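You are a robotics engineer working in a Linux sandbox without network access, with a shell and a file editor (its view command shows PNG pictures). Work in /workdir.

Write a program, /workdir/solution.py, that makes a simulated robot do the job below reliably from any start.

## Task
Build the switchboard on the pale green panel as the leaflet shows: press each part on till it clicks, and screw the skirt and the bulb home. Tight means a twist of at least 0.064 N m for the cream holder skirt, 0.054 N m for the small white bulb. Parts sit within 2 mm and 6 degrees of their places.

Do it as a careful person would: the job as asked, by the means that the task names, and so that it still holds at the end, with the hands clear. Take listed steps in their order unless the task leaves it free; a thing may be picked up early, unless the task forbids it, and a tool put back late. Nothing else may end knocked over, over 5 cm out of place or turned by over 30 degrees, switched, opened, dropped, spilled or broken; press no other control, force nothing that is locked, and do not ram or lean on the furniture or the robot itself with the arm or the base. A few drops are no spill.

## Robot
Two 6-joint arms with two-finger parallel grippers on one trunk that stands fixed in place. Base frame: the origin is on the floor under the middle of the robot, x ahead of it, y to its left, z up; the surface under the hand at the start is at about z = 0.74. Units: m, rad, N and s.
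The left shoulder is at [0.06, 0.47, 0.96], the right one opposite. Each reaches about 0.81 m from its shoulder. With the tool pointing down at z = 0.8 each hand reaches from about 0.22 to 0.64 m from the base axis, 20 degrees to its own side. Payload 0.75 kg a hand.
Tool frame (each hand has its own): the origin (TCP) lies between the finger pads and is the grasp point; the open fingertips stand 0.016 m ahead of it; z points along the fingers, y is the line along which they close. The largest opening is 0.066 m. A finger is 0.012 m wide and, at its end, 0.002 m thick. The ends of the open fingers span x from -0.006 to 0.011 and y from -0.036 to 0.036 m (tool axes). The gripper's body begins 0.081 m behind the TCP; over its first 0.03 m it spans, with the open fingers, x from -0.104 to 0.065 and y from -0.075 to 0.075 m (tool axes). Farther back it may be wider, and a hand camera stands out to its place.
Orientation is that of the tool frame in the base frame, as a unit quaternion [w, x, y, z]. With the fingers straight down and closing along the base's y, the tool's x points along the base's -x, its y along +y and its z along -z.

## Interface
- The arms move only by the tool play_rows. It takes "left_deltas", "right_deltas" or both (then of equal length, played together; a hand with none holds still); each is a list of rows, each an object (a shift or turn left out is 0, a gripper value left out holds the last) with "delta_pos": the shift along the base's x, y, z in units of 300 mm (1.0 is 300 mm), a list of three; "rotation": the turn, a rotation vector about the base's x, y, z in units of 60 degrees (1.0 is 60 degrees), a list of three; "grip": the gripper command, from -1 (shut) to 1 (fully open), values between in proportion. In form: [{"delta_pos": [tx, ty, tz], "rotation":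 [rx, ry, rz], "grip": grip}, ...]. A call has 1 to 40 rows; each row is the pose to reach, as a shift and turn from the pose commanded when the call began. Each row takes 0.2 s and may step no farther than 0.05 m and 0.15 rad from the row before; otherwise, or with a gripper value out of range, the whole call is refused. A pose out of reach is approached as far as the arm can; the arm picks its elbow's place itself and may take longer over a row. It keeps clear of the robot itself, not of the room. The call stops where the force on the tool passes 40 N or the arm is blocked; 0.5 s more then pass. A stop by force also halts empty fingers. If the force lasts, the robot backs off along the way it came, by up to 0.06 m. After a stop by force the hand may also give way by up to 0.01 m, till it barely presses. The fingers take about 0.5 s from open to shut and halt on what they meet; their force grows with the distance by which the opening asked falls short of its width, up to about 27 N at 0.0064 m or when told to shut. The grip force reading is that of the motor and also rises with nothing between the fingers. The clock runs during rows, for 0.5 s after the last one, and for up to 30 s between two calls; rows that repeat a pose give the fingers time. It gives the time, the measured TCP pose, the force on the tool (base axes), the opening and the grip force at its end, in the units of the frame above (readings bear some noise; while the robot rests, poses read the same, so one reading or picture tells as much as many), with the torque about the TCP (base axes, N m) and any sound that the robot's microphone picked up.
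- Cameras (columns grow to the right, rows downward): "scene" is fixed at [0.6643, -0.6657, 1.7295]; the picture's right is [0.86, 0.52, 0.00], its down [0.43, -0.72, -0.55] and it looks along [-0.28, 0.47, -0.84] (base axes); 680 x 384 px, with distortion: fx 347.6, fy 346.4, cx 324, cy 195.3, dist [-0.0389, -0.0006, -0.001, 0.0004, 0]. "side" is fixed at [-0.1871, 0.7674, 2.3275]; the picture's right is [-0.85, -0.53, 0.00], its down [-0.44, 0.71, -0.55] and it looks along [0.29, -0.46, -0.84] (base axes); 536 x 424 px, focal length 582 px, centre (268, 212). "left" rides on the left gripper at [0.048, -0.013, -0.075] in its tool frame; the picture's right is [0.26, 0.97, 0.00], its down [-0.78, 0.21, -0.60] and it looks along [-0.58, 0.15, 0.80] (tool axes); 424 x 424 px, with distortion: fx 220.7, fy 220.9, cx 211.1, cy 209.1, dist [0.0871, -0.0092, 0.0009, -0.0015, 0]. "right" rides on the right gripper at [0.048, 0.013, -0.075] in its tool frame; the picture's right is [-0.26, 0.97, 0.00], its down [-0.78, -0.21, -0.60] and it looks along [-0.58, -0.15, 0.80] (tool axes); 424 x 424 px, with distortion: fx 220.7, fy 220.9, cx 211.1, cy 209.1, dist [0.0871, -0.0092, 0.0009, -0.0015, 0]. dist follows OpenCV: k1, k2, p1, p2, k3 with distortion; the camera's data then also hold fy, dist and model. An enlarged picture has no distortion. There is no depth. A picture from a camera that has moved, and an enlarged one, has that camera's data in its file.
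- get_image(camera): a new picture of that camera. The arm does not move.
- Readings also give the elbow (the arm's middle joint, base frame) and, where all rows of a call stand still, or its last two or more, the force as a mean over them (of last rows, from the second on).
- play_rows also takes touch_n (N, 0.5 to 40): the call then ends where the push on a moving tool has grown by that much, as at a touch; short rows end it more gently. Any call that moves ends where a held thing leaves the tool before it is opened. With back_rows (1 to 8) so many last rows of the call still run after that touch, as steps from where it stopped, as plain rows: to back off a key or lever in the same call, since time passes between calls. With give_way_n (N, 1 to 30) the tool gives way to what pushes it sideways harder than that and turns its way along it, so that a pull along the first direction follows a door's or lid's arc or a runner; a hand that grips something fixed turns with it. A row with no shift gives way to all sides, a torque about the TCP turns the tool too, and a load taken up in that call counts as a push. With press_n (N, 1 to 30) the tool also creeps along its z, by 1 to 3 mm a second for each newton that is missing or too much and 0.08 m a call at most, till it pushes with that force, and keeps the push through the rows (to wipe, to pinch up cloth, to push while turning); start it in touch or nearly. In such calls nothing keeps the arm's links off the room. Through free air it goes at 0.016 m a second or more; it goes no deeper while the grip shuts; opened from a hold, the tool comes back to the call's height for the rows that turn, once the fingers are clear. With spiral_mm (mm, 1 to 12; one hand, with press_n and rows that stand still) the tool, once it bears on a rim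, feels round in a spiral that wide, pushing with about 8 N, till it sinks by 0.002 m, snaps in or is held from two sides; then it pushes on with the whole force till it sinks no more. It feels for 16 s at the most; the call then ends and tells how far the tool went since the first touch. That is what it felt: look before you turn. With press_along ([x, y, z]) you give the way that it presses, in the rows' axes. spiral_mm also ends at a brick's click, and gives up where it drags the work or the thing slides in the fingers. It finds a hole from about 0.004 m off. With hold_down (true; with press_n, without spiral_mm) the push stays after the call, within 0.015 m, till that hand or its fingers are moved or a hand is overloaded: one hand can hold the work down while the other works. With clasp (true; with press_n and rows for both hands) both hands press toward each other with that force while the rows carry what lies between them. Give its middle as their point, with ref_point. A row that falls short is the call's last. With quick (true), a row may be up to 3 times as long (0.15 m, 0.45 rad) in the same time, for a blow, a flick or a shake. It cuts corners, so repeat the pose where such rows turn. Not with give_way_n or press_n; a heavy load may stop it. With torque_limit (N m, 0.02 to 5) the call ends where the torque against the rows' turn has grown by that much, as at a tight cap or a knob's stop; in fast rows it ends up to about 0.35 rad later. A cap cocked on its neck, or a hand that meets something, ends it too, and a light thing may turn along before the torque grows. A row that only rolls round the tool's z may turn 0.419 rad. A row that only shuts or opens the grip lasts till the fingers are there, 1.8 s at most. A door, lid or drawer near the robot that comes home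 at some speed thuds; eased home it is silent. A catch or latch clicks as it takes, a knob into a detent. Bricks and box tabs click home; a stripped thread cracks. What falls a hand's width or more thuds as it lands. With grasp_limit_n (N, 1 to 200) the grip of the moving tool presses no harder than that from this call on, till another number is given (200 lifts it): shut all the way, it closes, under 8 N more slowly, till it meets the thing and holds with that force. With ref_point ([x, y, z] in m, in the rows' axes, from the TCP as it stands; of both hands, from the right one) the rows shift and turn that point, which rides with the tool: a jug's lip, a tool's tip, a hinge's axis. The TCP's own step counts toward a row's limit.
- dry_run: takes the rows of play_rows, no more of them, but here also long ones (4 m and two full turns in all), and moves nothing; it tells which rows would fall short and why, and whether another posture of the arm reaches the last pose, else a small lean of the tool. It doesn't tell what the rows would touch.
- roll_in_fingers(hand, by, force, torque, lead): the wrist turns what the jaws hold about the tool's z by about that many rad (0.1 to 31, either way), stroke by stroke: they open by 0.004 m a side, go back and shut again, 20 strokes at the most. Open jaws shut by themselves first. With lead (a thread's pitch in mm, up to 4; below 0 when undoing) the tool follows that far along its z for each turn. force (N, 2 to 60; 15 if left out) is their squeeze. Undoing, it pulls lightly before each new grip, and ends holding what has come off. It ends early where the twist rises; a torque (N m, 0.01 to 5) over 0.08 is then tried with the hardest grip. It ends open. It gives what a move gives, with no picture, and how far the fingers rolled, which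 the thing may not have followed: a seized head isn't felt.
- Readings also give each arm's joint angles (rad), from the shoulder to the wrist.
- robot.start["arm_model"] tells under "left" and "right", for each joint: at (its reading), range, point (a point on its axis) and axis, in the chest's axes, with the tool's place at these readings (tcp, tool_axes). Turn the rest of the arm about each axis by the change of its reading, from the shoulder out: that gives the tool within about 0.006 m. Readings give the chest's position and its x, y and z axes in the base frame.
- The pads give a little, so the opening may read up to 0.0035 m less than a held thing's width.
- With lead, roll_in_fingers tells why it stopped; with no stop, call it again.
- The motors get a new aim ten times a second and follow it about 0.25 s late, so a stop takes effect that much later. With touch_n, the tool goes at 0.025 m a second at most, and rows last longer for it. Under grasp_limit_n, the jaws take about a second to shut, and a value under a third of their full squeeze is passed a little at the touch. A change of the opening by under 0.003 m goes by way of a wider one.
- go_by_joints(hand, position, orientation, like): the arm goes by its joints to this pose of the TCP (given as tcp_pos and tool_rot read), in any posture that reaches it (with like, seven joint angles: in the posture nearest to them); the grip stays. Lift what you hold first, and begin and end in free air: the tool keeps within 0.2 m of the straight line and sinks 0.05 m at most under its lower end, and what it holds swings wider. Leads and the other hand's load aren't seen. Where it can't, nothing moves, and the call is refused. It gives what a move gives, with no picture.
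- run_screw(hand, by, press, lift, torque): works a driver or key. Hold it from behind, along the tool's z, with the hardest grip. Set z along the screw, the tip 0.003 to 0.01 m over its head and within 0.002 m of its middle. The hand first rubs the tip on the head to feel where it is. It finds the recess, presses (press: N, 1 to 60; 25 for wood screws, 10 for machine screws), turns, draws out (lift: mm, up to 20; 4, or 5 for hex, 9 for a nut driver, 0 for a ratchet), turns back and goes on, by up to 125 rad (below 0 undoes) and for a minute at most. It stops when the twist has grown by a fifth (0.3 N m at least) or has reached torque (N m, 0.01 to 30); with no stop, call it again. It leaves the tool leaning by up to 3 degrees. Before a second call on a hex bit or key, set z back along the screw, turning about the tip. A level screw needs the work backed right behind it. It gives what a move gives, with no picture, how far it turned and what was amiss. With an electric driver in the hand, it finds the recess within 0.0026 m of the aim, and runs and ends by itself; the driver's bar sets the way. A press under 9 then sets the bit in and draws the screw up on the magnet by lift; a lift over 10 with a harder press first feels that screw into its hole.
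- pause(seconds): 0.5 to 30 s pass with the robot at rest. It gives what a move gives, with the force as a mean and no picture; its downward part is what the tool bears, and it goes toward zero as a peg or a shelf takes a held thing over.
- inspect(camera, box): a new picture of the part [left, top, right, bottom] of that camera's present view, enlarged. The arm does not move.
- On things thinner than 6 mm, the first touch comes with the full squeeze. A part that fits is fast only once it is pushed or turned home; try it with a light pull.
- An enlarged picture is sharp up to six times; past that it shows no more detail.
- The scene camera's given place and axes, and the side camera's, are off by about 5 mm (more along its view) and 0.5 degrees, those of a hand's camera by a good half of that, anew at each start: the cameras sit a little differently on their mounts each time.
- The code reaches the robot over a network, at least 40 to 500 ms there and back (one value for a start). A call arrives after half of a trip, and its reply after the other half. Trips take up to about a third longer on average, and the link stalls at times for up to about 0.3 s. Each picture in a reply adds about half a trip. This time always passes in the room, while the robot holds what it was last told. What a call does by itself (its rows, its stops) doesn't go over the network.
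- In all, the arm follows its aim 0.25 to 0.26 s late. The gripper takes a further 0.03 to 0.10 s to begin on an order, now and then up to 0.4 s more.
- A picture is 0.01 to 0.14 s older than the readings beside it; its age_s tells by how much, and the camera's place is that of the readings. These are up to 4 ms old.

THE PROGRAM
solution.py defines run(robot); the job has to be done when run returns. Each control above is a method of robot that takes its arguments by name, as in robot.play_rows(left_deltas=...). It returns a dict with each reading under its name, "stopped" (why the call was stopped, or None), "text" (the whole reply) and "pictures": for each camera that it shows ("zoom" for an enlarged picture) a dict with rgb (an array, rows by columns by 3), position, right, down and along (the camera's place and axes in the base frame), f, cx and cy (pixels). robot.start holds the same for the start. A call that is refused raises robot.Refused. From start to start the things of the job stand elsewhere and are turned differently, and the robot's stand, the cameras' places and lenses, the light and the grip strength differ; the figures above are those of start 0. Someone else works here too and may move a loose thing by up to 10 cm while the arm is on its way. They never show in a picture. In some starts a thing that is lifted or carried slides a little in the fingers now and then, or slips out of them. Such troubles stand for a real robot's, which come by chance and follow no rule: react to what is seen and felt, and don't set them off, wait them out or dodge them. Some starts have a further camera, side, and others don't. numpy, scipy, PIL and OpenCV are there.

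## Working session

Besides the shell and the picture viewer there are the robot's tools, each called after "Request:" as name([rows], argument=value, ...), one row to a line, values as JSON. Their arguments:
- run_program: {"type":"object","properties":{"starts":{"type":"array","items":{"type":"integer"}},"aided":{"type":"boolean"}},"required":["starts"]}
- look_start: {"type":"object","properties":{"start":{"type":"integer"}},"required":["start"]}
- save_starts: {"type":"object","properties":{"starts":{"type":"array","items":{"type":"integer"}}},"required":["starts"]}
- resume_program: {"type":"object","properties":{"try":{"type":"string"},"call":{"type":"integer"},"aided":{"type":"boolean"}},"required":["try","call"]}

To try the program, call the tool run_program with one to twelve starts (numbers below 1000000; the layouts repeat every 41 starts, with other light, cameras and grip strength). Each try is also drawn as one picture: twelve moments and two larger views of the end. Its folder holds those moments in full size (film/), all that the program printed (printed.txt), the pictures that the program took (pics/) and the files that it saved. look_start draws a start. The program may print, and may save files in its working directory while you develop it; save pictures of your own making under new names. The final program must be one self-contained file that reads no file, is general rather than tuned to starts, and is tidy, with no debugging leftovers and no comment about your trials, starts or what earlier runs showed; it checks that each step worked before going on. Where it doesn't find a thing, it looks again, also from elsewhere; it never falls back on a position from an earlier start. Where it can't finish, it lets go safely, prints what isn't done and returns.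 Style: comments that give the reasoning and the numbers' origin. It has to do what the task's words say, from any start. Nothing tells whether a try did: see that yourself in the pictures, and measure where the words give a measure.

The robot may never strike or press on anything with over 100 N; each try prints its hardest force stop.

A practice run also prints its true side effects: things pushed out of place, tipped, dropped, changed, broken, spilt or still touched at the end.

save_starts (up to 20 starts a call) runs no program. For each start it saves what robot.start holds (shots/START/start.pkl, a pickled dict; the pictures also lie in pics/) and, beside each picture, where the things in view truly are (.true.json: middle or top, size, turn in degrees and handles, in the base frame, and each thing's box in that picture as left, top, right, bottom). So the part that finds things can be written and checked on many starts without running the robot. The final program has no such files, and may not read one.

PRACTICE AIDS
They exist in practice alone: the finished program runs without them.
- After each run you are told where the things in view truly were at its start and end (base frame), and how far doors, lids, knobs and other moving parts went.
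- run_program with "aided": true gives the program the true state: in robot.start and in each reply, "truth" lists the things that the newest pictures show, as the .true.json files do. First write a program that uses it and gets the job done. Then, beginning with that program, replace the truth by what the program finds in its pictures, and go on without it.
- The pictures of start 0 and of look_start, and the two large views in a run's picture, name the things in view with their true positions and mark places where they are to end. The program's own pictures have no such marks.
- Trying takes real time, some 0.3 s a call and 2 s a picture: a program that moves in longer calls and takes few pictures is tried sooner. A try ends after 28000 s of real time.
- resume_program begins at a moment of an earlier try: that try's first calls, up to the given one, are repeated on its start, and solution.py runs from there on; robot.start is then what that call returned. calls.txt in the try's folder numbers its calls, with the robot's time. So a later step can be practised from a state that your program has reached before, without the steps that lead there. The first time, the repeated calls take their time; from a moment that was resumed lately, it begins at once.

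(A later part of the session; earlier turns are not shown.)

```bash
cd /workdir && wc -l src/*.py && ls dev
```

```text
   120 src/a_geometry.py
   293 src/b_arm.py
   100 src/c_panel.py
   159 src/d_shapes.py
   108 src/d_table.py
   172 src/e_room.py
   209 src/f_find.py
    90 src/f_fit.py
   270 src/g_plan.py
   186 src/h_work.py
   161 src/i_sight.py
   239 src/j_hands.py
   102 src/k_screw.py
   171 src/l_job.py
  2380 total
__pycache__
ba0.pkl
ba0.py
cfg.py
col0.py
det0.py
dims.py
feas0.py
fine0.py
fine1.py
fine2.py
fine3.py
fit0.py
fit1.py
fit2.pkl
fit2.py
fit3.py
fit4.py
fit5.py
fit6.py
grip0.py
harness.py
kin0.py
lag0.py
leaf0.py
leaf1.py
lg.py
lib.py
m_cal.py
m_data.py
m_fine.py
m_fine2.py
m_ins.py
m_job.py
m_latch.py
m_latch2.py
m_probe.py
m_pull.py
m_screw.py
m_screw2.py
m_stiff.py
mosaic.py
ov.py
ov2.py
panels.npy
panels.py
shapes0.py
show9.py
sm.py
st.py
util.py
why.py
```

```bash
cd /workdir && cat src/g_plan.py
```

```text
# ---------------------------------------------------------------------------------------------
# Planning grasps
# ---------------------------------------------------------------------------------------------

# The middle of the patch on which the fingertips bear (tool frame).
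PINCH = np.array([2.5, 0, 11]) * MM
# How much wider than the part the fingers stand to take it, and to let it go in its seat.
TAKING_GAP, LEAVING_GAP = 11 * MM, 5 * MM
# What setting a part down and taking it again costs, in the units of rate_poses.
REGRASP = 6.0


class Grasps:
    """Ways to hold a kind of part: tool poses in its frame, with their widths and costs.

    The part's own symmetry gives the rest of them, such as those with the hand turned round.
    """

    def __init__(self, kind):
        rows = [(pose, width, cost + 3 * rank) for rank, band in enumerate(kind.bands)
                for pose, width, cost in self.on_band(kind, *band)]
        self.poses, self.widths, self.costs = map(np.array, zip(*rows))
        keep = self.widths + TAKING_GAP <= FULL_OPENING
        for width in np.unique(self.widths):
            which = self.widths == width
            own = clearance(self.poses[which], hand_at(width + 4 * MM), kind.solids(np.eye(4)))
            keep[which] &= own > 0.8 * MM
        self.poses, self.widths, self.costs = self.poses[keep], self.widths[keep], self.costs[keep]

    @staticmethod
    def on_band(kind, half_x, half_y, low, high):
        heights = np.linspace(low + 4.5 * MM, high - 2 * MM, 3 if high - low > 10 * MM else 2)
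        faces = [(0, half_y, half_x), (np.pi / 2, half_x, half_y)][:2 if len(kind.turns) == 2 else 1]
        for (azimuth, half, length), lean, z in itertools.product(faces, np.arange(-180, 180, 7.5), heights):
            rotation = spin(2, azimuth) @ spin(1, lean * DEG) @ DOWNWARD
            for aside in (0,) if kind.shape.rounded else (0, -0.45 * length, 0.45 * length):
                point = spin(2, azimuth) @ [aside, 0, z]
                # A deep grip across the narrow side, over the middle, is the steadiest.
                cost = (z - heights[0]) / (12 * MM) + 2.5 * (aside != 0) + 0.8 * (half > length)
                yield frame(rotation, point - rotation @ PINCH), 2 * half, cost


def way_out(tools):
    """The direction nearest to straight up along which open fingers leave what is between them."""
    closing = tools[..., :3, 1]
    return unit(UP - closing * closing[..., 2:])


def rate_poses(arm, tools, openings, solids):
    """What working at each of the tool poses costs; infinite where the arm or hand can't be."""
    costs = np.full(len(tools), np.inf)
    # Beyond 60 degrees of lean the hand meets the table, and so it does rolled by 40 degrees.
    ids = np.flatnonzero((tools[:, 2, 2] < -0.47) & (np.abs(tools[:, 2, 1]) < 0.64))
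    q = arm.joints_for(tools[ids])
    room = np.minimum(arm.room(q), arm.room(arm.joints_for(shifted(tools[ids], 0.03 * UP))) + 0.02)
    fits = (room > 0.02) & (np.abs(q[:, 3]) < 1.9)
    ids, q, room = ids[fits], q[fits], room[fits]
    # Near a straight elbow or wrist the arm is less exact and reads more friction.
    costs[ids] = (3 * (1 + tools[ids, 2, 2]) + 12 * tools[ids, 2, 1] ** 2 + 0.4 * q[:, 3] ** 2
                  + 8 * np.maximum(0.15 - room, 0) + 6 * np.maximum(0.55 - q[:, 4], 0)
                  + 4 * np.maximum(1.0 - q[:, 2], 0))
    body = clearance(tools[ids], HAND_BODY, solids, 16 * MM)
    costs[ids] += np.where(body > 4 * MM, 3 * (1 - body / (16 * MM)) ** 2, np.inf)
    ids = ids[np.isfinite(costs[ids])]
    for opening in np.unique(openings[ids]):
        which = ids[openings[ids] == opening]
        tips = clearance(tools[which], fingers_at(opening), solids, 5 * MM)
        costs[which] += np.where(tips > 0.8 * MM, 4 * (1 - tips / (5 * MM)) ** 2, np.inf)
    return costs


def rate_places(arm, kind, places, grasps, openings, solids):
    """For each place of a part and each grasp: the least cost, and which of its turns has it."""
    costs = []
    for some in np.array_split(places, len(places) // 16 + 1):
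        tools = (some[:, None] @ kind.turns)[:, :, None] @ grasps
        spread = np.broadcast_to(openings, tools.shape[:3]).ravel()
        costs.append(rate_poses(arm, tools.reshape(-1, 4, 4), spread, solids).reshape(tools.shape[:3]))
    costs = np.concatenate(costs)
    return costs.min(1), costs.argmin(1)


def levelled(thing):
    """A round part's pose, turned about its own axis so that its x is level."""
    if not thing.kind.shape.rounded:
        return thing.pose
    return thing.pose @ frame(spin(2, np.arctan2(-thing.pose[2, 0], thing.pose[2, 1])))


def rough_grasps(thing):
    """Tool poses on the middle or on either end of a thing that the planned grasps can't get at.

    They close on any two opposite sides, and up to 36 degrees askew: the fingers turn the thing
    to face them. Also gives the widths, the openings and the costs.
    """
    pose, shape, rows = levelled(thing), thing.kind.shape, []
    middle, sizes = shape.spots.mean(0), shape.high - shape.low
    longest = sizes.argmax()
    skew, side, lean, rise = np.reshape(np.meshgrid(
        np.arange(-36, 37, 12) * DEG, (0, np.pi), np.arange(-60, 61, 2.5) * DEG, (0, 3 * MM)), (4, -1))
    for axis, share in itertools.product(range(3), (0.5, 0.17, 0.83)):
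        if abs(pose[2, axis]) > 0.6 or share != 0.5 and (axis == longest or sizes[longest] < 30 * MM):
            continue
        point = middle.copy()
        if share != 0.5:
            point[longest] = shape.low[longest] + share * sizes[longest]
        section = np.abs(shape.edge_points - point)[:, longest] < (np.inf if axis == longest else 5 * MM)
        width, closing = np.ptp(shape.edge_points[section, axis]), pose[:3, axis]
        across = unit(np.cross(closing, -UP))
        rotations = (spin(2, skew) @ np.c_[across, closing, np.cross(across, closing)]
                     @ spin(2, side) @ spin(1, lean))
        # A finger is 12 mm wide, so askew it needs more room.
        openings = (width + 12 * MM * np.abs(np.sin(skew))) / np.cos(skew) + TAKING_GAP
        rows.append((frame(rotations, carry(pose, point[None]) + rise[:, None] * UP - rotations @ PINCH),
                     np.full(len(skew), width), np.minimum(openings, FULL_OPENING),
                     6 * np.abs(skew) + rise / (3 * MM) + 3 * (share != 0.5)))
    return map(np.concatenate, zip(*rows))


def squared(grasp, shape):
    """The grasp once the fingers have turned the part to face them."""
    closing, pinch = grasp[:3, 1], carry(grasp, PINCH[None])[0]
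    sides = np.array([unit(closing * [1, 1, 0]), UP]) if shape.rounded else np.eye(3)
    side = sides[np.abs(sides @ closing).argmax()]
    side = side * np.sign(side @ closing)
    rotation = turn(unit(np.cross(closing, side)) * angle_between(closing, side)) @ grasp[:3, :3]
    return frame(rotation, pinch - rotation @ PINCH)


def free_spots(arms, room, thing, rng):
    """Bare, flat places (x, y) to set the thing down on: some for both arms, some for each."""
    radius = thing.kind.shape.radius
    # This range of the panel's frame keeps off the table's edge and off the cables.
    local = rng.uniform((-0.162 + radius, -0.52, 0), (0.2, 0.33, 0), (1500, 3))
    spots = carry(room.panel, local)
    spots[:, 2] = room.floor(spots)
    rim = room.floor(spots[:, None] + (radius + 4 * MM) * spin(2, np.arange(8) * np.pi / 4)[:, 0])
    solids = [s for name, s in room.fixtures().items() if name not in ("table", "board")]
    solids += [s for t in room.things if t is not thing for s in t.kind.solids(t.pose)]
    free = np.min([solid.distance(spots + 6 * MM * UP) for solid in solids], 0) - radius
    good = (np.ptp(rim, axis=1) < 1 * MM) & (free > 10 * MM) & (spots[:, 2] < room.panel[2, 3] - 5 * MM)
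    spots, crowding = spots[good, :2], np.maximum(45 * MM - free[good], 0)
    # At 0.43 m from its shoulder a hand can lean to all sides.
    astray = np.abs([np.linalg.norm(spots - arm.shoulder[:2], axis=1) - 0.43 for arm in arms])
    chosen, taken = [], np.zeros(len(spots))
    for awkward in [astray.max(0)] * 4 + list(astray) * 2:
        chosen.append(spots[(awkward + 3 * crowding + taken).argmin()])
        taken += np.linalg.norm(spots - chosen[-1], axis=1) < 60 * MM
    return np.array(chosen)


class Planner:
    """The cheapest way of one thing to its seat, if need be by way of places on the table.

    Setting it down and taking it again hands it to the other arm, turns it, or, with the hand
    leaning first one way and then the other, stands it up.
    """

    def __init__(self, arms, room, thing, seat, rng):
        self.arms, self.room, self.thing, self.rng = arms, room, thing, rng
        self.kind, self.grasps = thing.kind, Grasps(thing.kind)
        self.solids = {arm: room.solids(arm, thing) for arm in arms}
        self.places, self.to_go = seat[None][:0], np.zeros(0)
        # For each arm and grasp, what the rest of the way costs once the thing is held so.
        self.holding = {arm: self.rate_seat(arm, seat, self.grasps.poses, self.grasps.widths)[0]
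                        + self.grasps.costs / 2 for arm in arms}

    def rate(self, arm, places, grasps, openings):
        return rate_places(arm, self.kind, places, grasps, openings, self.solids[arm])

    def rate_seat(self, arm, seat, grasps, widths):
        """At the seat a leaning hand costs extra: it is softer there, and presses less straight."""
        costs, turns = self.rate(arm, seat[None], grasps, widths + LEAVING_GAP)
        q = arm.joints_for(seat @ self.kind.turns[turns[0]] @ grasps)
        costs = costs[0] + 14 * (1 + grasps[:, 2, 2]) + 12 * (np.sin(q[:, 3]) * np.sin(q[:, 4])) ** 2
        if self.thing.name == "bulb":
            # Its globe hides its cap from a camera that looks down more steeply than 56 degrees.
            camera = carry(grasps, arm.mount[None, :3, 3])[:, 0]
            costs += 25 * np.maximum(34 * DEG - angle_between(camera, UP), 0)
        return costs, turns[0]

    def add_places(self):
        """Lay out the places on the table, and the cost from each of them to the seat."""
        kind, grasps, up = self.kind, self.grasps, self.thing.pose[2, 2]
        rotations = list(spin(2, np.arange(0, 360 / len(kind.turns), 15) * DEG))
        for rest in kind.rests[1:2] * int(up < 0.8) + kind.rests[-1:] * int(up < -0.9):
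            rotations += list(spin(2, np.arange(0, 360, 30) * DEG) @ rest)
        spots = free_spots(self.arms, self.room, self.thing, self.rng)
        self.places = resting(kind.shape, np.tile(rotations, (len(spots), 1, 1)),
                              np.repeat(spots, len(rotations), 0), self.room)
        there = np.hstack([self.rate(arm, self.places, grasps.poses, grasps.widths + TAKING_GAP)[0]
                           + grasps.costs / 2 for arm in self.arms])
        holding = np.hstack([self.holding[arm] for arm in self.arms])
        for _ in range(5):
            self.to_go = REGRASP + (there + holding).min(1)
            holding = np.minimum(holding, (there + self.to_go[:, None]).min(0))
        self.holding = dict(zip(self.arms, np.split(holding, len(self.arms))))

    def taking(self):
        """The arm, the thing's pose to count from, the grasp, its width and the opening for it."""
        grasps, pose, choices = self.grasps, levelled(self.thing), []
        for arm in self.arms:
            costs, turns = self.rate(arm, pose[None], grasps.poses, grasps.widths + TAKING_GAP)
            costs = costs[0] + grasps.costs / 2 + self.holding[arm]
            k = costs.argmin()
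            choices.append((costs[k], arm, pose @ self.kind.turns[turns[0, k]], grasps.poses[k],
                            grasps.widths[k], grasps.widths[k] + TAKING_GAP))
        cheapest = min(choice[0] for choice in choices)
        if cheapest > REGRASP + 4 and not len(self.places):
            self.add_places()
            return self.taking()
        if cheapest > 3 * REGRASP and np.isfinite(self.to_go.min()):
            tools, widths, openings, extra = rough_grasps(self.thing)
            for arm in self.arms:
                costs = (rate_poses(arm, tools, openings, self.room.solids(arm)) + extra
                         + self.to_go.min() + REGRASP * (1 + (pose[2, 2] < 0.8) + (pose[2, 2] < -0.5)))
                k = costs.argmin()
                choices.append((costs[k], arm, pose, inverse(pose) @ tools[k], widths[k], openings[k]))
        cost, *choice = min(choices, key=lambda choice: choice[0])
        if not np.isfinite(cost):
            raise Trouble(f"no grasp takes the {self.thing.name} to its seat")
        log('  plan', choice[0].name, 'total %.1f' % cost, 'ROUGH %.1f' % cheapest if cost < cheapest else '', 'pinch', carry(choice[2], PINCH[None])[0] * 1e3, 'lean %.0f in part %.0f' % (angle_between((choice[1] @ choice[2])[:3, 2], -UP) / DEG, angle_between(choice[2][:3, 2], -UP) / DEG), 'w %.0f' % (choice[3] * 1e3))  #DEV
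        return choice

    def placing(self, hold, seat, seat_too):
        """Where the thing goes next as it is really held, and whether that is its seat."""
        arm, grasp, width = hold.arm, hold.grasp, hold.width
        cost, turned = self.rate_seat(arm, seat, grasp[None], np.array([width]))
        direct = cost[0] if seat_too else np.inf
        if direct > REGRASP + 2 and not len(self.places):
            self.add_places()
        if len(self.places):
            costs, turns = self.rate(arm, self.places, grasp[None], np.array([width + TAKING_GAP]))
            k = (costs[:, 0] + np.minimum(self.to_go, 99)).argmin()
            log('  place: direct %.1f via %.1f + %.1f' % (direct, costs[k, 0], self.to_go[k]), self.places[k, :3, 3], 'up %.1f' % self.places[k, 2, 2])  #DEV
            if costs[k, 0] + min(self.to_go[k], 99) < direct:
                return self.places[k] @ self.kind.turns[turns[k, 0]], False
        if not np.isfinite(direct):
            raise Trouble(f"no place for the {self.thing.name} as it is held")
        return seat @ self.kind.turns[turned[0]], True


def find_way(arm, goal, points, solids):
    """Joint angles, a row apart, that take the points (tool frame) clear of the solids to the goal.

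    The lowest way wins, so that a part that slips has not far to fall. If none leaves 15 mm,
    or as much as its two ends do, the widest is taken.
    """
    start, best = arm.q, (-np.inf, None)
    ends = clearance(arm.pose_at(np.array([start, goal])), points, solids).min()
    need = min(15 * MM, ends - 0.15 * abs(ends) - 0.5 * MM)
    heights = (0, 0.025, 0.05, 0.09, 0.14, 0.22)
    for first, last, fold in sorted(itertools.product(heights, heights, (0, 0.35, 0.7)),
                                    key=lambda way: way[0] + way[1] + 0.3 * way[2]):
        corners = np.array([start, arm.raised(start, first), arm.raised(goal, last), goal])
        # Folding the elbow draws the hand in, away from the leaflet.
        middle = corners[1:3].mean(0) + fold * np.array([0, -0.6, 1, 0, -0.4, 0])
        corners = np.insert(corners, 2, np.clip(middle, JOINT_LOW, JOINT_HIGH) if fold else middle, 0)
        fine = np.vstack([np.linspace(a, b, int(np.abs(b - a).max() / 0.035) + 2)
                          for a, b in zip(corners, corners[1:])])
        least = clearance(arm.pose_at(fine[::4]), points, solids, 0.02).min()
        if least > best[0]:
            least = clearance(arm.pose_at(fine), points, solids, 0.02).min()
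            best = max(best, (least, corners), key=lambda entry: entry[0])
        if best[0] >= need:
            break
    least, corners = best
    if least < min(need, 3 * MM):
        raise Trouble("no free way for the hand")
    return [q for a, b in zip(corners, corners[1:]) if (a != b).any() for q in arm.joint_line(a, b)] or [goal]
```

```bash
cd /workdir && cat src/h_work.py src/i_sight.py
```

```text
# ---------------------------------------------------------------------------------------------
# Getting about and looking
# ---------------------------------------------------------------------------------------------

# The leaflet's steps. Each has its part and seat, and in mm: how high the part sits above the
# panel, over what depth it slides in, and how far above home its catch or thread begins to bear.
Step = collections.namedtuple("Step", "part seat height depth bearing")
STEPS = [Step(part, seat, *np.array(lengths) * MM) for part, seat, *lengths in (
    ("breaker", "breaker", 0, 4, 2.5), ("white base", "white base", 0, 4, 2.5),
    ("brown base", "brown base", 0, 4, 2.5), ("white carrier", "white base", 8, 11, 9),
    ("brown carrier", "brown base", 8, 11, 9), ("switch", "switch 1", 0, 4, 2.5),
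    ("switch", "switch 2", 0, 4, 2.5), ("switch", "switch 3", 0, 4, 2.5),
    ("bush", "bush 1", 0, 4, 2.5), ("bush", "bush 2", 0, 4, 2.5),
    ("regulator", "regulator", 0, 4, 2.5), ("lamp body", "lamp body", 0, 4, 2.5),
    ("knob", "regulator", 24, 10, 5.5), ("lens", "lamp body", 17, 8, 4),
    ("holder", "holder", 0, 4, 2.5), ("outlet base", "outlet base", 0, 4, 2.5),
    ("skirt", "holder", 16, 22, 5.5), ("cover", "outlet base", 13, 7, 4.5),
    ("bulb", "holder", 19, 19, 10.5))]


def square(middle, half_x, half_y):
    return middle + np.array([(a * half_x, b * half_y, 0) for a in (-1, 1) for b in (-1, 1)])


class Eyes:
    """Moves the hands through free air and keeps the picture of the room up to date."""

    def __init__(self, robot):
        self.robot, self.arms = robot, [Arm(robot, name) for name in ("right", "left")]
        self.kinds, self.rng = part_kinds(), np.random.default_rng(0)
        self.wanted = [step.part for step in STEPS]
        self.active, self.doubts = None, []
        # The panel stands about here; this only tells the first look where to go.
        self.room = Room(frame(position=(0.41, 0.08, PANEL_Z)))

    # ----- getting about

    def parked(self, arm):
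        return arm.joints_for(frame(spin(2, 0.3 * arm.side) @ DOWNWARD, (0.3, 0.55 * arm.side, 1.0)))

    def travel(self, arm, goal, opening=None, hold=None, rest=1):
        """Take the arm, and what it holds, to joint angles, with the other arm parked."""
        if self.active not in (arm, None):
            self.travel(self.active, self.parked(self.active), rest=0)
        self.active = arm
        if not arm.aim_known:
            # Rows count from the robot's aim, so any doubt about it would spoil all later moves.
            with contextlib.suppress(self.robot.Refused):
                arm.jump(arm.aim)
        points = hand_at(max(arm.width, opening or 0))
        if hold:
            points = np.vstack([points, hold.spots[::2]])
        solids = self.room.solids(arm, hold and hold.thing)
        arm.follow(find_way(arm, goal, points, solids), rest, opening)

    def nearest_arm(self, point):
        """The arm whose shoulder is nearer, with 8 cm allowed for the one that is at work."""
        return min(self.arms, key=lambda arm: np.linalg.norm(arm.shoulder - point) - 0.08 * (arm is self.active))

    def view_of(self, arm, target, half, distances, sight=-UP):
        """Look at a square round the target, as nearly along the line of sight as the room allows."""
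        q, tools, sights = aimed_poses(arm, target, distances, self.rng, 4000, 70 * DEG)
        order = np.argsort(angle_between(sights, sight) + 0.12 * np.abs(q - arm.q).sum(1))[:200]
        order = order[clearance(tools[order], hand_at(FULL_OPENING), self.room.solids(arm)) > 25 * MM]
        if not len(order):
            return None
        self.travel(arm, q[order[0]], FULL_OPENING)
        return arm.look(target + half * np.r_[np.eye(3), -np.eye(3)], 1.0)

    # ----- calibrating

    def find_panel(self):
        for y in (0, -0.12, 0.12, -0.06, 0.06, -0.2, 0.2):
            target = np.array([0.44, y, PANEL_Z])
            view = self.view_of(self.nearest_arm(target), target, 0.19, (0.3, 0.36))
            match = view and match_dots(view)
            if match:
                return frame(position=(view.on_level(match[1], PANEL_Z) - DOTS[match[0]]).mean(0))
        raise Trouble("the panel is not to be seen")

    def sight_panel(self, arm, count=12):
        """Look at the panel's dots from postures that differ as much as they can."""
        middle = carry(self.room.panel, DOTS).mean(0)
        q, tools, _ = aimed_poses(arm, middle, (0.21, 0.36), self.rng, 6000)
        # The arm is not calibrated yet and may be 3 cm from where it is thought to be.
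        q = q[clearance(tools, HAND_BODY, self.room.solids(arm), 0.04) > 0.035]
        q = q[clearance(arm.pose_at(q), fingers_at(FULL_OPENING), self.room.solids(arm), 0.04) > 0.035]
        chosen = [0]
        while len(chosen) < count:
            apart = np.linalg.norm((q[:, None] - q[chosen]) * [3, 3, 2, 1.5, 1.5, 0.5], axis=2)
            chosen.append(apart.min(1).argmax())
        for posture in sorted(q[chosen], key=lambda posture: posture[5] * -np.sign(arm.q[5])):
            self.travel(arm, posture, rest=2)
            view = arm.look(square(middle, 0.085, 0.125), 1.0)
            match = match_dots(view)
            if match:
                yield (arm, view, *match)

    def calibrate(self):
        for arm in self.arms:
            arm.jump(self.parked(arm))
        self.room = Room(self.find_panel())
        sightings = []
        for arm in sorted(self.arms, key=lambda arm: arm is not self.active):
            own = list(self.sight_panel(arm))
            if len(own) < 8:
                own += self.sight_panel(arm)
            if len(own) < 6:
                raise Trouble(f"the {arm.name} hand sees too little of the panel")
            sightings += own
        panel, misfit = calibrate(sightings)
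        log('cal', len(sightings), panel[:3, 3], turn_vector(panel[:3, :3]) / DEG, misfit * 1e3)  #DEV
        if misfit > 1.5 * MM:
            raise Trouble("the arms could not be calibrated")
        self.room = Room(panel)

    # ----- finding parts

    def update(self, views, near=None, within=np.inf):
        """Replace the loose things near a point by those that the views show there."""
        room = self.room
        room.things = [t for t in room.things
                       if t.seated or near is not None and np.linalg.norm((t.middle - near)[:2]) > within]
        kinds = {name: self.kinds[name] for name in dict.fromkeys(self.wanted)}
        found = find_things(views, room, kinds, self.rng, near, within + 25 * MM)
        room.things += found
        show_found(self, views, found)  #DEV
        return found

    def survey(self):
        """Look over the whole table, row by row, on a lattice that differs each time."""
        lattice = [(x, y, 0) for k, y in enumerate(np.arange(-0.58, 0.4, 0.16))
                   for x in (-0.09, 0.07, 0.23)[::(-1) ** k]]
        targets = carry(self.room.panel, lattice + self.rng.uniform(-0.02, 0.02, 3) * [1, 1, 0])
        targets[:, 2], views = BOARD_Z, []
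        for arm in sorted(self.arms, key=lambda arm: arm is not self.active):
            own = targets[targets[:, 1] * arm.side > 0][::-arm.side]
            views += [self.view_of(arm, target, 0.13, (0.28, 0.33)) for target in own]
        views = [view for view in views if view]
        leaflet = find_leaflet(views, self.room.panel)
        if leaflet is not None:
            self.room.leaflet, self.room.leaflet_doubt = leaflet, np.zeros(3)
        self.update(views)
        self.room.unseen = []

    def look_round(self, point, half, distances, within):
        """Look at a place from above and from aside, and take over what lies there."""
        arm = self.nearest_arm(point)
        aslant = spin(2, self.rng.choice([-1, 1]) * 60 * DEG) @ unit((point - arm.shoulder) * [1, 1, 0])
        views = [self.view_of(arm, point, half, distances, sight) for sight in (-UP, 0.7 * aslant - UP)]
        views = [view for view in views if view]
        return self.update(views, point, within) if views else []

    def search_near(self, point):
        """A part that is moved, or that falls, stays within about 12 cm of where it was."""
        self.look_round(np.r_[point[:2], BOARD_Z], 0.16, (0.27, 0.33), 0.14)

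    def examine(self, thing):
        """Look closely at a thing that has been seen from afar; search near by if it has gone."""
        radius = thing.kind.shape.radius
        found = self.look_round(thing.middle, radius + 25 * MM, (0.14, 0.2), 12 * MM + radius / 2)
        for other in found:
            other.examined = np.linalg.norm(other.middle - thing.middle) < 25 * MM
        self.room.things = [t for t in self.room.things if not (t.examined and t.quality < 0.33)]
        if not any(other.examined for other in found) and thing.quality > 0.3:
            self.search_near(thing.middle)

    def locate(self, name, seat):
        """A loose part of this name, freshly examined."""
        family = next(colours for _, colours in FAMILIES if self.kinds[name].colour in colours)
        for thing in self.room.loose():
            thing.examined = False
        for _ in range(3):
            for _ in range(8):
                loose = self.room.loose()
                named = [t for t in loose if t.name == name]
                if any(t.examined for t in named):
                    return next(t for t in named if t.examined)
                # Failing the name, it may have been taken for another part of its colour.
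                named = named or [t for t in loose if t.kind.colour in family and not t.examined and (
                    t.quality < 0.45 or [u.name for u in loose].count(t.name) > self.wanted.count(t.name))]
                if not named:
                    break
                self.examine(min(named, key=lambda t: np.linalg.norm(t.middle - seat[:3, 3]) - t.quality))
            self.survey()
        raise Trouble(f"the {name} is not to be found")
# ---------------------------------------------------------------------------------------------
# Seeing from close by
# ---------------------------------------------------------------------------------------------

class Hold:
    """A thing in a hand. `grasp` is the tool's pose in the thing's frame."""

    def __init__(self, arm, thing, grasp, width):
        self.arm, self.thing, self.grasp, self.width = arm, thing, grasp, width
        self.share, self.failures = 0.0, 0

    @property
    def pose(self):
        return self.arm.pose @ inverse(self.grasp)

    @property
    def spots(self):
        """Points on the thing, in the tool frame."""
        return carry(inverse(self.grasp), self.thing.kind.shape.spots)

    @property
    def foot(self):
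        """The middle of the thing's bottom, in the tool frame."""
        return inverse(self.grasp)[:3, 3]

    def height(self, seat):
        return (self.pose - seat)[2, 3]

    @property
    def firm(self):
        # The pads give, so the opening reads up to 3.5 mm under the part's width.
        return self.arm.grip < 0 and self.width - 5 * MM < self.arm.width < self.width + 2.5 * MM


def rim(kind, at):
    """A seat's rim, which leaves its part 0.2 mm of play, and the dot in its middle."""
    half = kind.blocks[0, :1 if kind.shape.rounded else 2] / MM
    return [sweep(["green", (*half + 2.4, 0), (*half + 2.4, 4.2), (*half + 2.2, 4.2), (*half + 0.2, 2),
                   (*half + 0.2, 0)], at), plate("black", *at, 0, 4)]


def best_fit(shape, starts, view, doubt, screens, blurs):
    """The best of the fits from several starting poses, of which the first is the expected one."""
    view.doubt, fits = 0.05 * MM, []
    for start in starts:
        pose, share = fit(shape, start, [view], doubt, [screens], blurs, starts[0])
        fits.append((shifted(pose, view.shift), share))
    return max(fits, key=lambda entry: entry[1])


def around(pose, reach):
    """The pose, and four more that are shifted from it along the diagonals."""
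    return shifted(pose, np.r_[[[0, 0, 0]], square(0, reach, reach)])


class Sight(Eyes):
    """Measures parts and seats with the camera of the hand that works on them."""

    def see_lying(self, arm, thing, pose):
        """The pose of a thing under the hand, as this hand's camera has it from here."""
        shape = thing.kind.shape
        view = arm.look(carry(pose, shape.corners), 1.2 + 15 * MM / shape.radius)
        seen, share = best_fit(shape, around(pose, 3 * MM), view, lying_doubt(4, 1.5, 1.5, 4),
                               np.vstack([view.screens, self.room.screens()]), (2.5, 2, 1.5, 1, 0.7, 0.5, 0.35))
        show('lying', view, [(shape, seen)], 'share %.2f' % share, (seen - pose)[:3, 3] * 1e3)  #DEV
        if share < 0.3:
            raise Trouble(f"the {thing.name} is not where it was")
        return seen

    def see_held(self, hold, view=None):
        """Bring the grasp up to date from the hand's camera."""
        shape = hold.thing.kind.shape
        view = view or hold.arm.look(carry(hold.pose, shape.corners), 1.2 + 8 * MM / shape.radius)

        def search(moves, slide, swivel):
            # Between the fingers a part slides along their faces and swivels about their line.
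            axes = np.kron(np.eye(2), view.tool[:3, :3])
            spread = np.r_[np.array([slide, 1, slide]) * MM, np.array([2, swivel, 2]) * DEG]
            moves = np.array(list(moves), float)
            starts = (view.tool @ frame(spin(1, moves[:, 3] * DEG), PINCH + moves[:, :3] * MM)
                      @ frame(position=-PINCH) @ inverse(hold.grasp))
            return best_fit(shape, starts, view, axes @ np.diag(spread ** 2) @ axes.T, view.screens,
                            (2, 1.5, 1, 0.7, 0.5, 0.35, 0.25))

        seen, share = search([(0, 0, 0, 0), (0, 2, 0, 0), (0, -2, 0, 0), (3, 0, 0, 0), (-3, 0, 0, 0),
                              (0, 0, 3, 0), (0, 0, -3, 0)], 2.5, 6)
        if share < max(0.45, 0.8 * hold.share):
            far = search(itertools.product((0, -4, 4, -8, 8), (0,), (0, -4, 4, 8), (0, -14, 14, -28, 28)), 7, 20)
            log('    wide %.2f -> %.2f' % (share, far[1]))  #DEV
            if far[1] > share + 0.08:
                seen, share = far
        show('held', view, [(shape, seen)], 'share %.2f w %.1f' % (share, hold.arm.width * 1e3), change(inverse(hold.grasp), inverse(view.tool) @ seen, shape))  #DEV
        if share < 0.3:
            raise Trouble(f"the {hold.thing.name} is not in the fingers as it should be")
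        hold.grasp, hold.share = inverse(seen) @ view.tool, share

    def panel_shape(self, point, reach, without=None):
        """The rims, dots and seated parts round a point, in the panel's frame."""
        to_panel, sweeps = inverse(self.room.panel), []
        local = carry(to_panel, point[None])[0]
        for name, seat, height, *_ in STEPS:
            if height == 0 and np.linalg.norm(np.array(SEATS[seat]) * MM - local[:2]) < reach:
                sweeps += rim(self.kinds[name], SEATS[seat])
        for thing in self.room.things:
            place = (to_panel @ thing.pose)[:3, 3]
            if thing.seated and thing is not without and np.linalg.norm((place - local)[:2]) < reach:
                sweeps += [(faces + place, *rest) for faces, *rest in thing.kind.shape.sweeps]
        return Shape(*sweeps)

    def see_panel(self, view, point, thing, pose):
        """The motion from where the panel is thought to be to where this view has it.

        The thing at the given pose hides some of it.
        """
        panel, shape = self.room.panel, self.panel_shape(point, 85 * MM, thing)
        screens = np.vstack([view.screens, carry_faces(pose, thing.kind.shape.faces)])
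        seen, share = best_fit(shape, around(panel, 1.8 * MM), view, lying_doubt(3, 1.5, 0.7, 1), screens,
                               (2, 1.4, 1, 0.7, 0.5, 0.35))
        motion = seen @ inverse(panel)
        show('panel', view, [(shape, seen)], 'share %.2f' % share, (carry(motion, point[None])[0] - point) * 1e3, turn_vector(motion[:3, :3]) / DEG, screens=screens)  #DEV
        if share < 0.3:
            raise Trouble("the seat is not to be made out")
        return motion

    def see_both(self, hold, seat):
        """The grasp and the seat from one picture, so that the arm's own errors drop out."""
        shape, point = hold.thing.kind.shape, seat[:3, 3]
        rims = square(point, *[shape.radius + 15 * MM] * 2)
        view = hold.arm.look(np.vstack([carry(hold.pose, shape.corners), rims]), 1.1)
        self.see_held(hold, view)
        return self.see_panel(view, point, hold.thing, view.tool @ inverse(hold.grasp)) @ seat

    def see_seated(self, arm, thing, seat):
        """The seat as this hand has it from here, and the thing's pose counted from that."""
        shape, point = thing.kind.shape, seat[:3, 3]
        rims = square(np.r_[point[:2], PANEL_Z], *[shape.radius + 15 * MM] * 2)
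        view = arm.look(np.vstack([carry(thing.pose, shape.corners), rims]), 1.1)
        motion = self.see_panel(view, point, thing, thing.pose)
        starts = shifted(motion @ thing.pose, np.array([0, -3, 3, 6])[:, None] * MM * UP)
        screens = np.vstack([view.screens, carry_faces(motion, self.room.screens(thing))])
        seen, share = best_fit(shape, starts, view, lying_doubt(0.7, 4, 3, 2), screens, (2, 1.4, 1, 0.7, 0.5, 0.35))
        show('seated', view, [(shape, seen)], 'share %.2f' % share, (inverse(motion @ seat) @ seen)[:3, 3] * 1e3, turn_vector((inverse(motion @ seat) @ seen)[:3, :3]) / DEG, screens=screens)  #DEV
        # What has clicked may be hidden by now, but can't be far from its place.
        if thing.clicked and (share < 0.45 or self.room.is_covered(thing)):
            seen = motion @ thing.pose
        elif share < 0.25:
            raise Missing(thing)
        return motion @ seat, inverse(motion @ seat) @ seen

    def find_panel_again(self):
        """Measure the whole panel anew, in case the board has been pushed."""
        panel, middle = self.room.panel, carry(self.room.panel, DOTS).mean(0)
        view = self.view_of(self.nearest_arm(middle), middle, 0.14, (0.26, 0.32))
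        if view:
            shape = self.panel_shape(middle, 0.3)
            starts = np.r_[around(panel, 4 * MM), around(panel, 9 * MM)[1:]]
            seen, share = best_fit(shape, starts, view, lying_doubt(10, 0.5, 0.1, 3), view.screens,
                                   (4, 3, 2, 1.4, 1, 0.7, 0.5))
            show('again', view, [(shape, seen)], 'share %.2f' % share, (seen - panel)[:3, 3] * 1e3)  #DEV
            if share > 0.35:
                self.room.move_panel(seen @ inverse(panel), middle)
```

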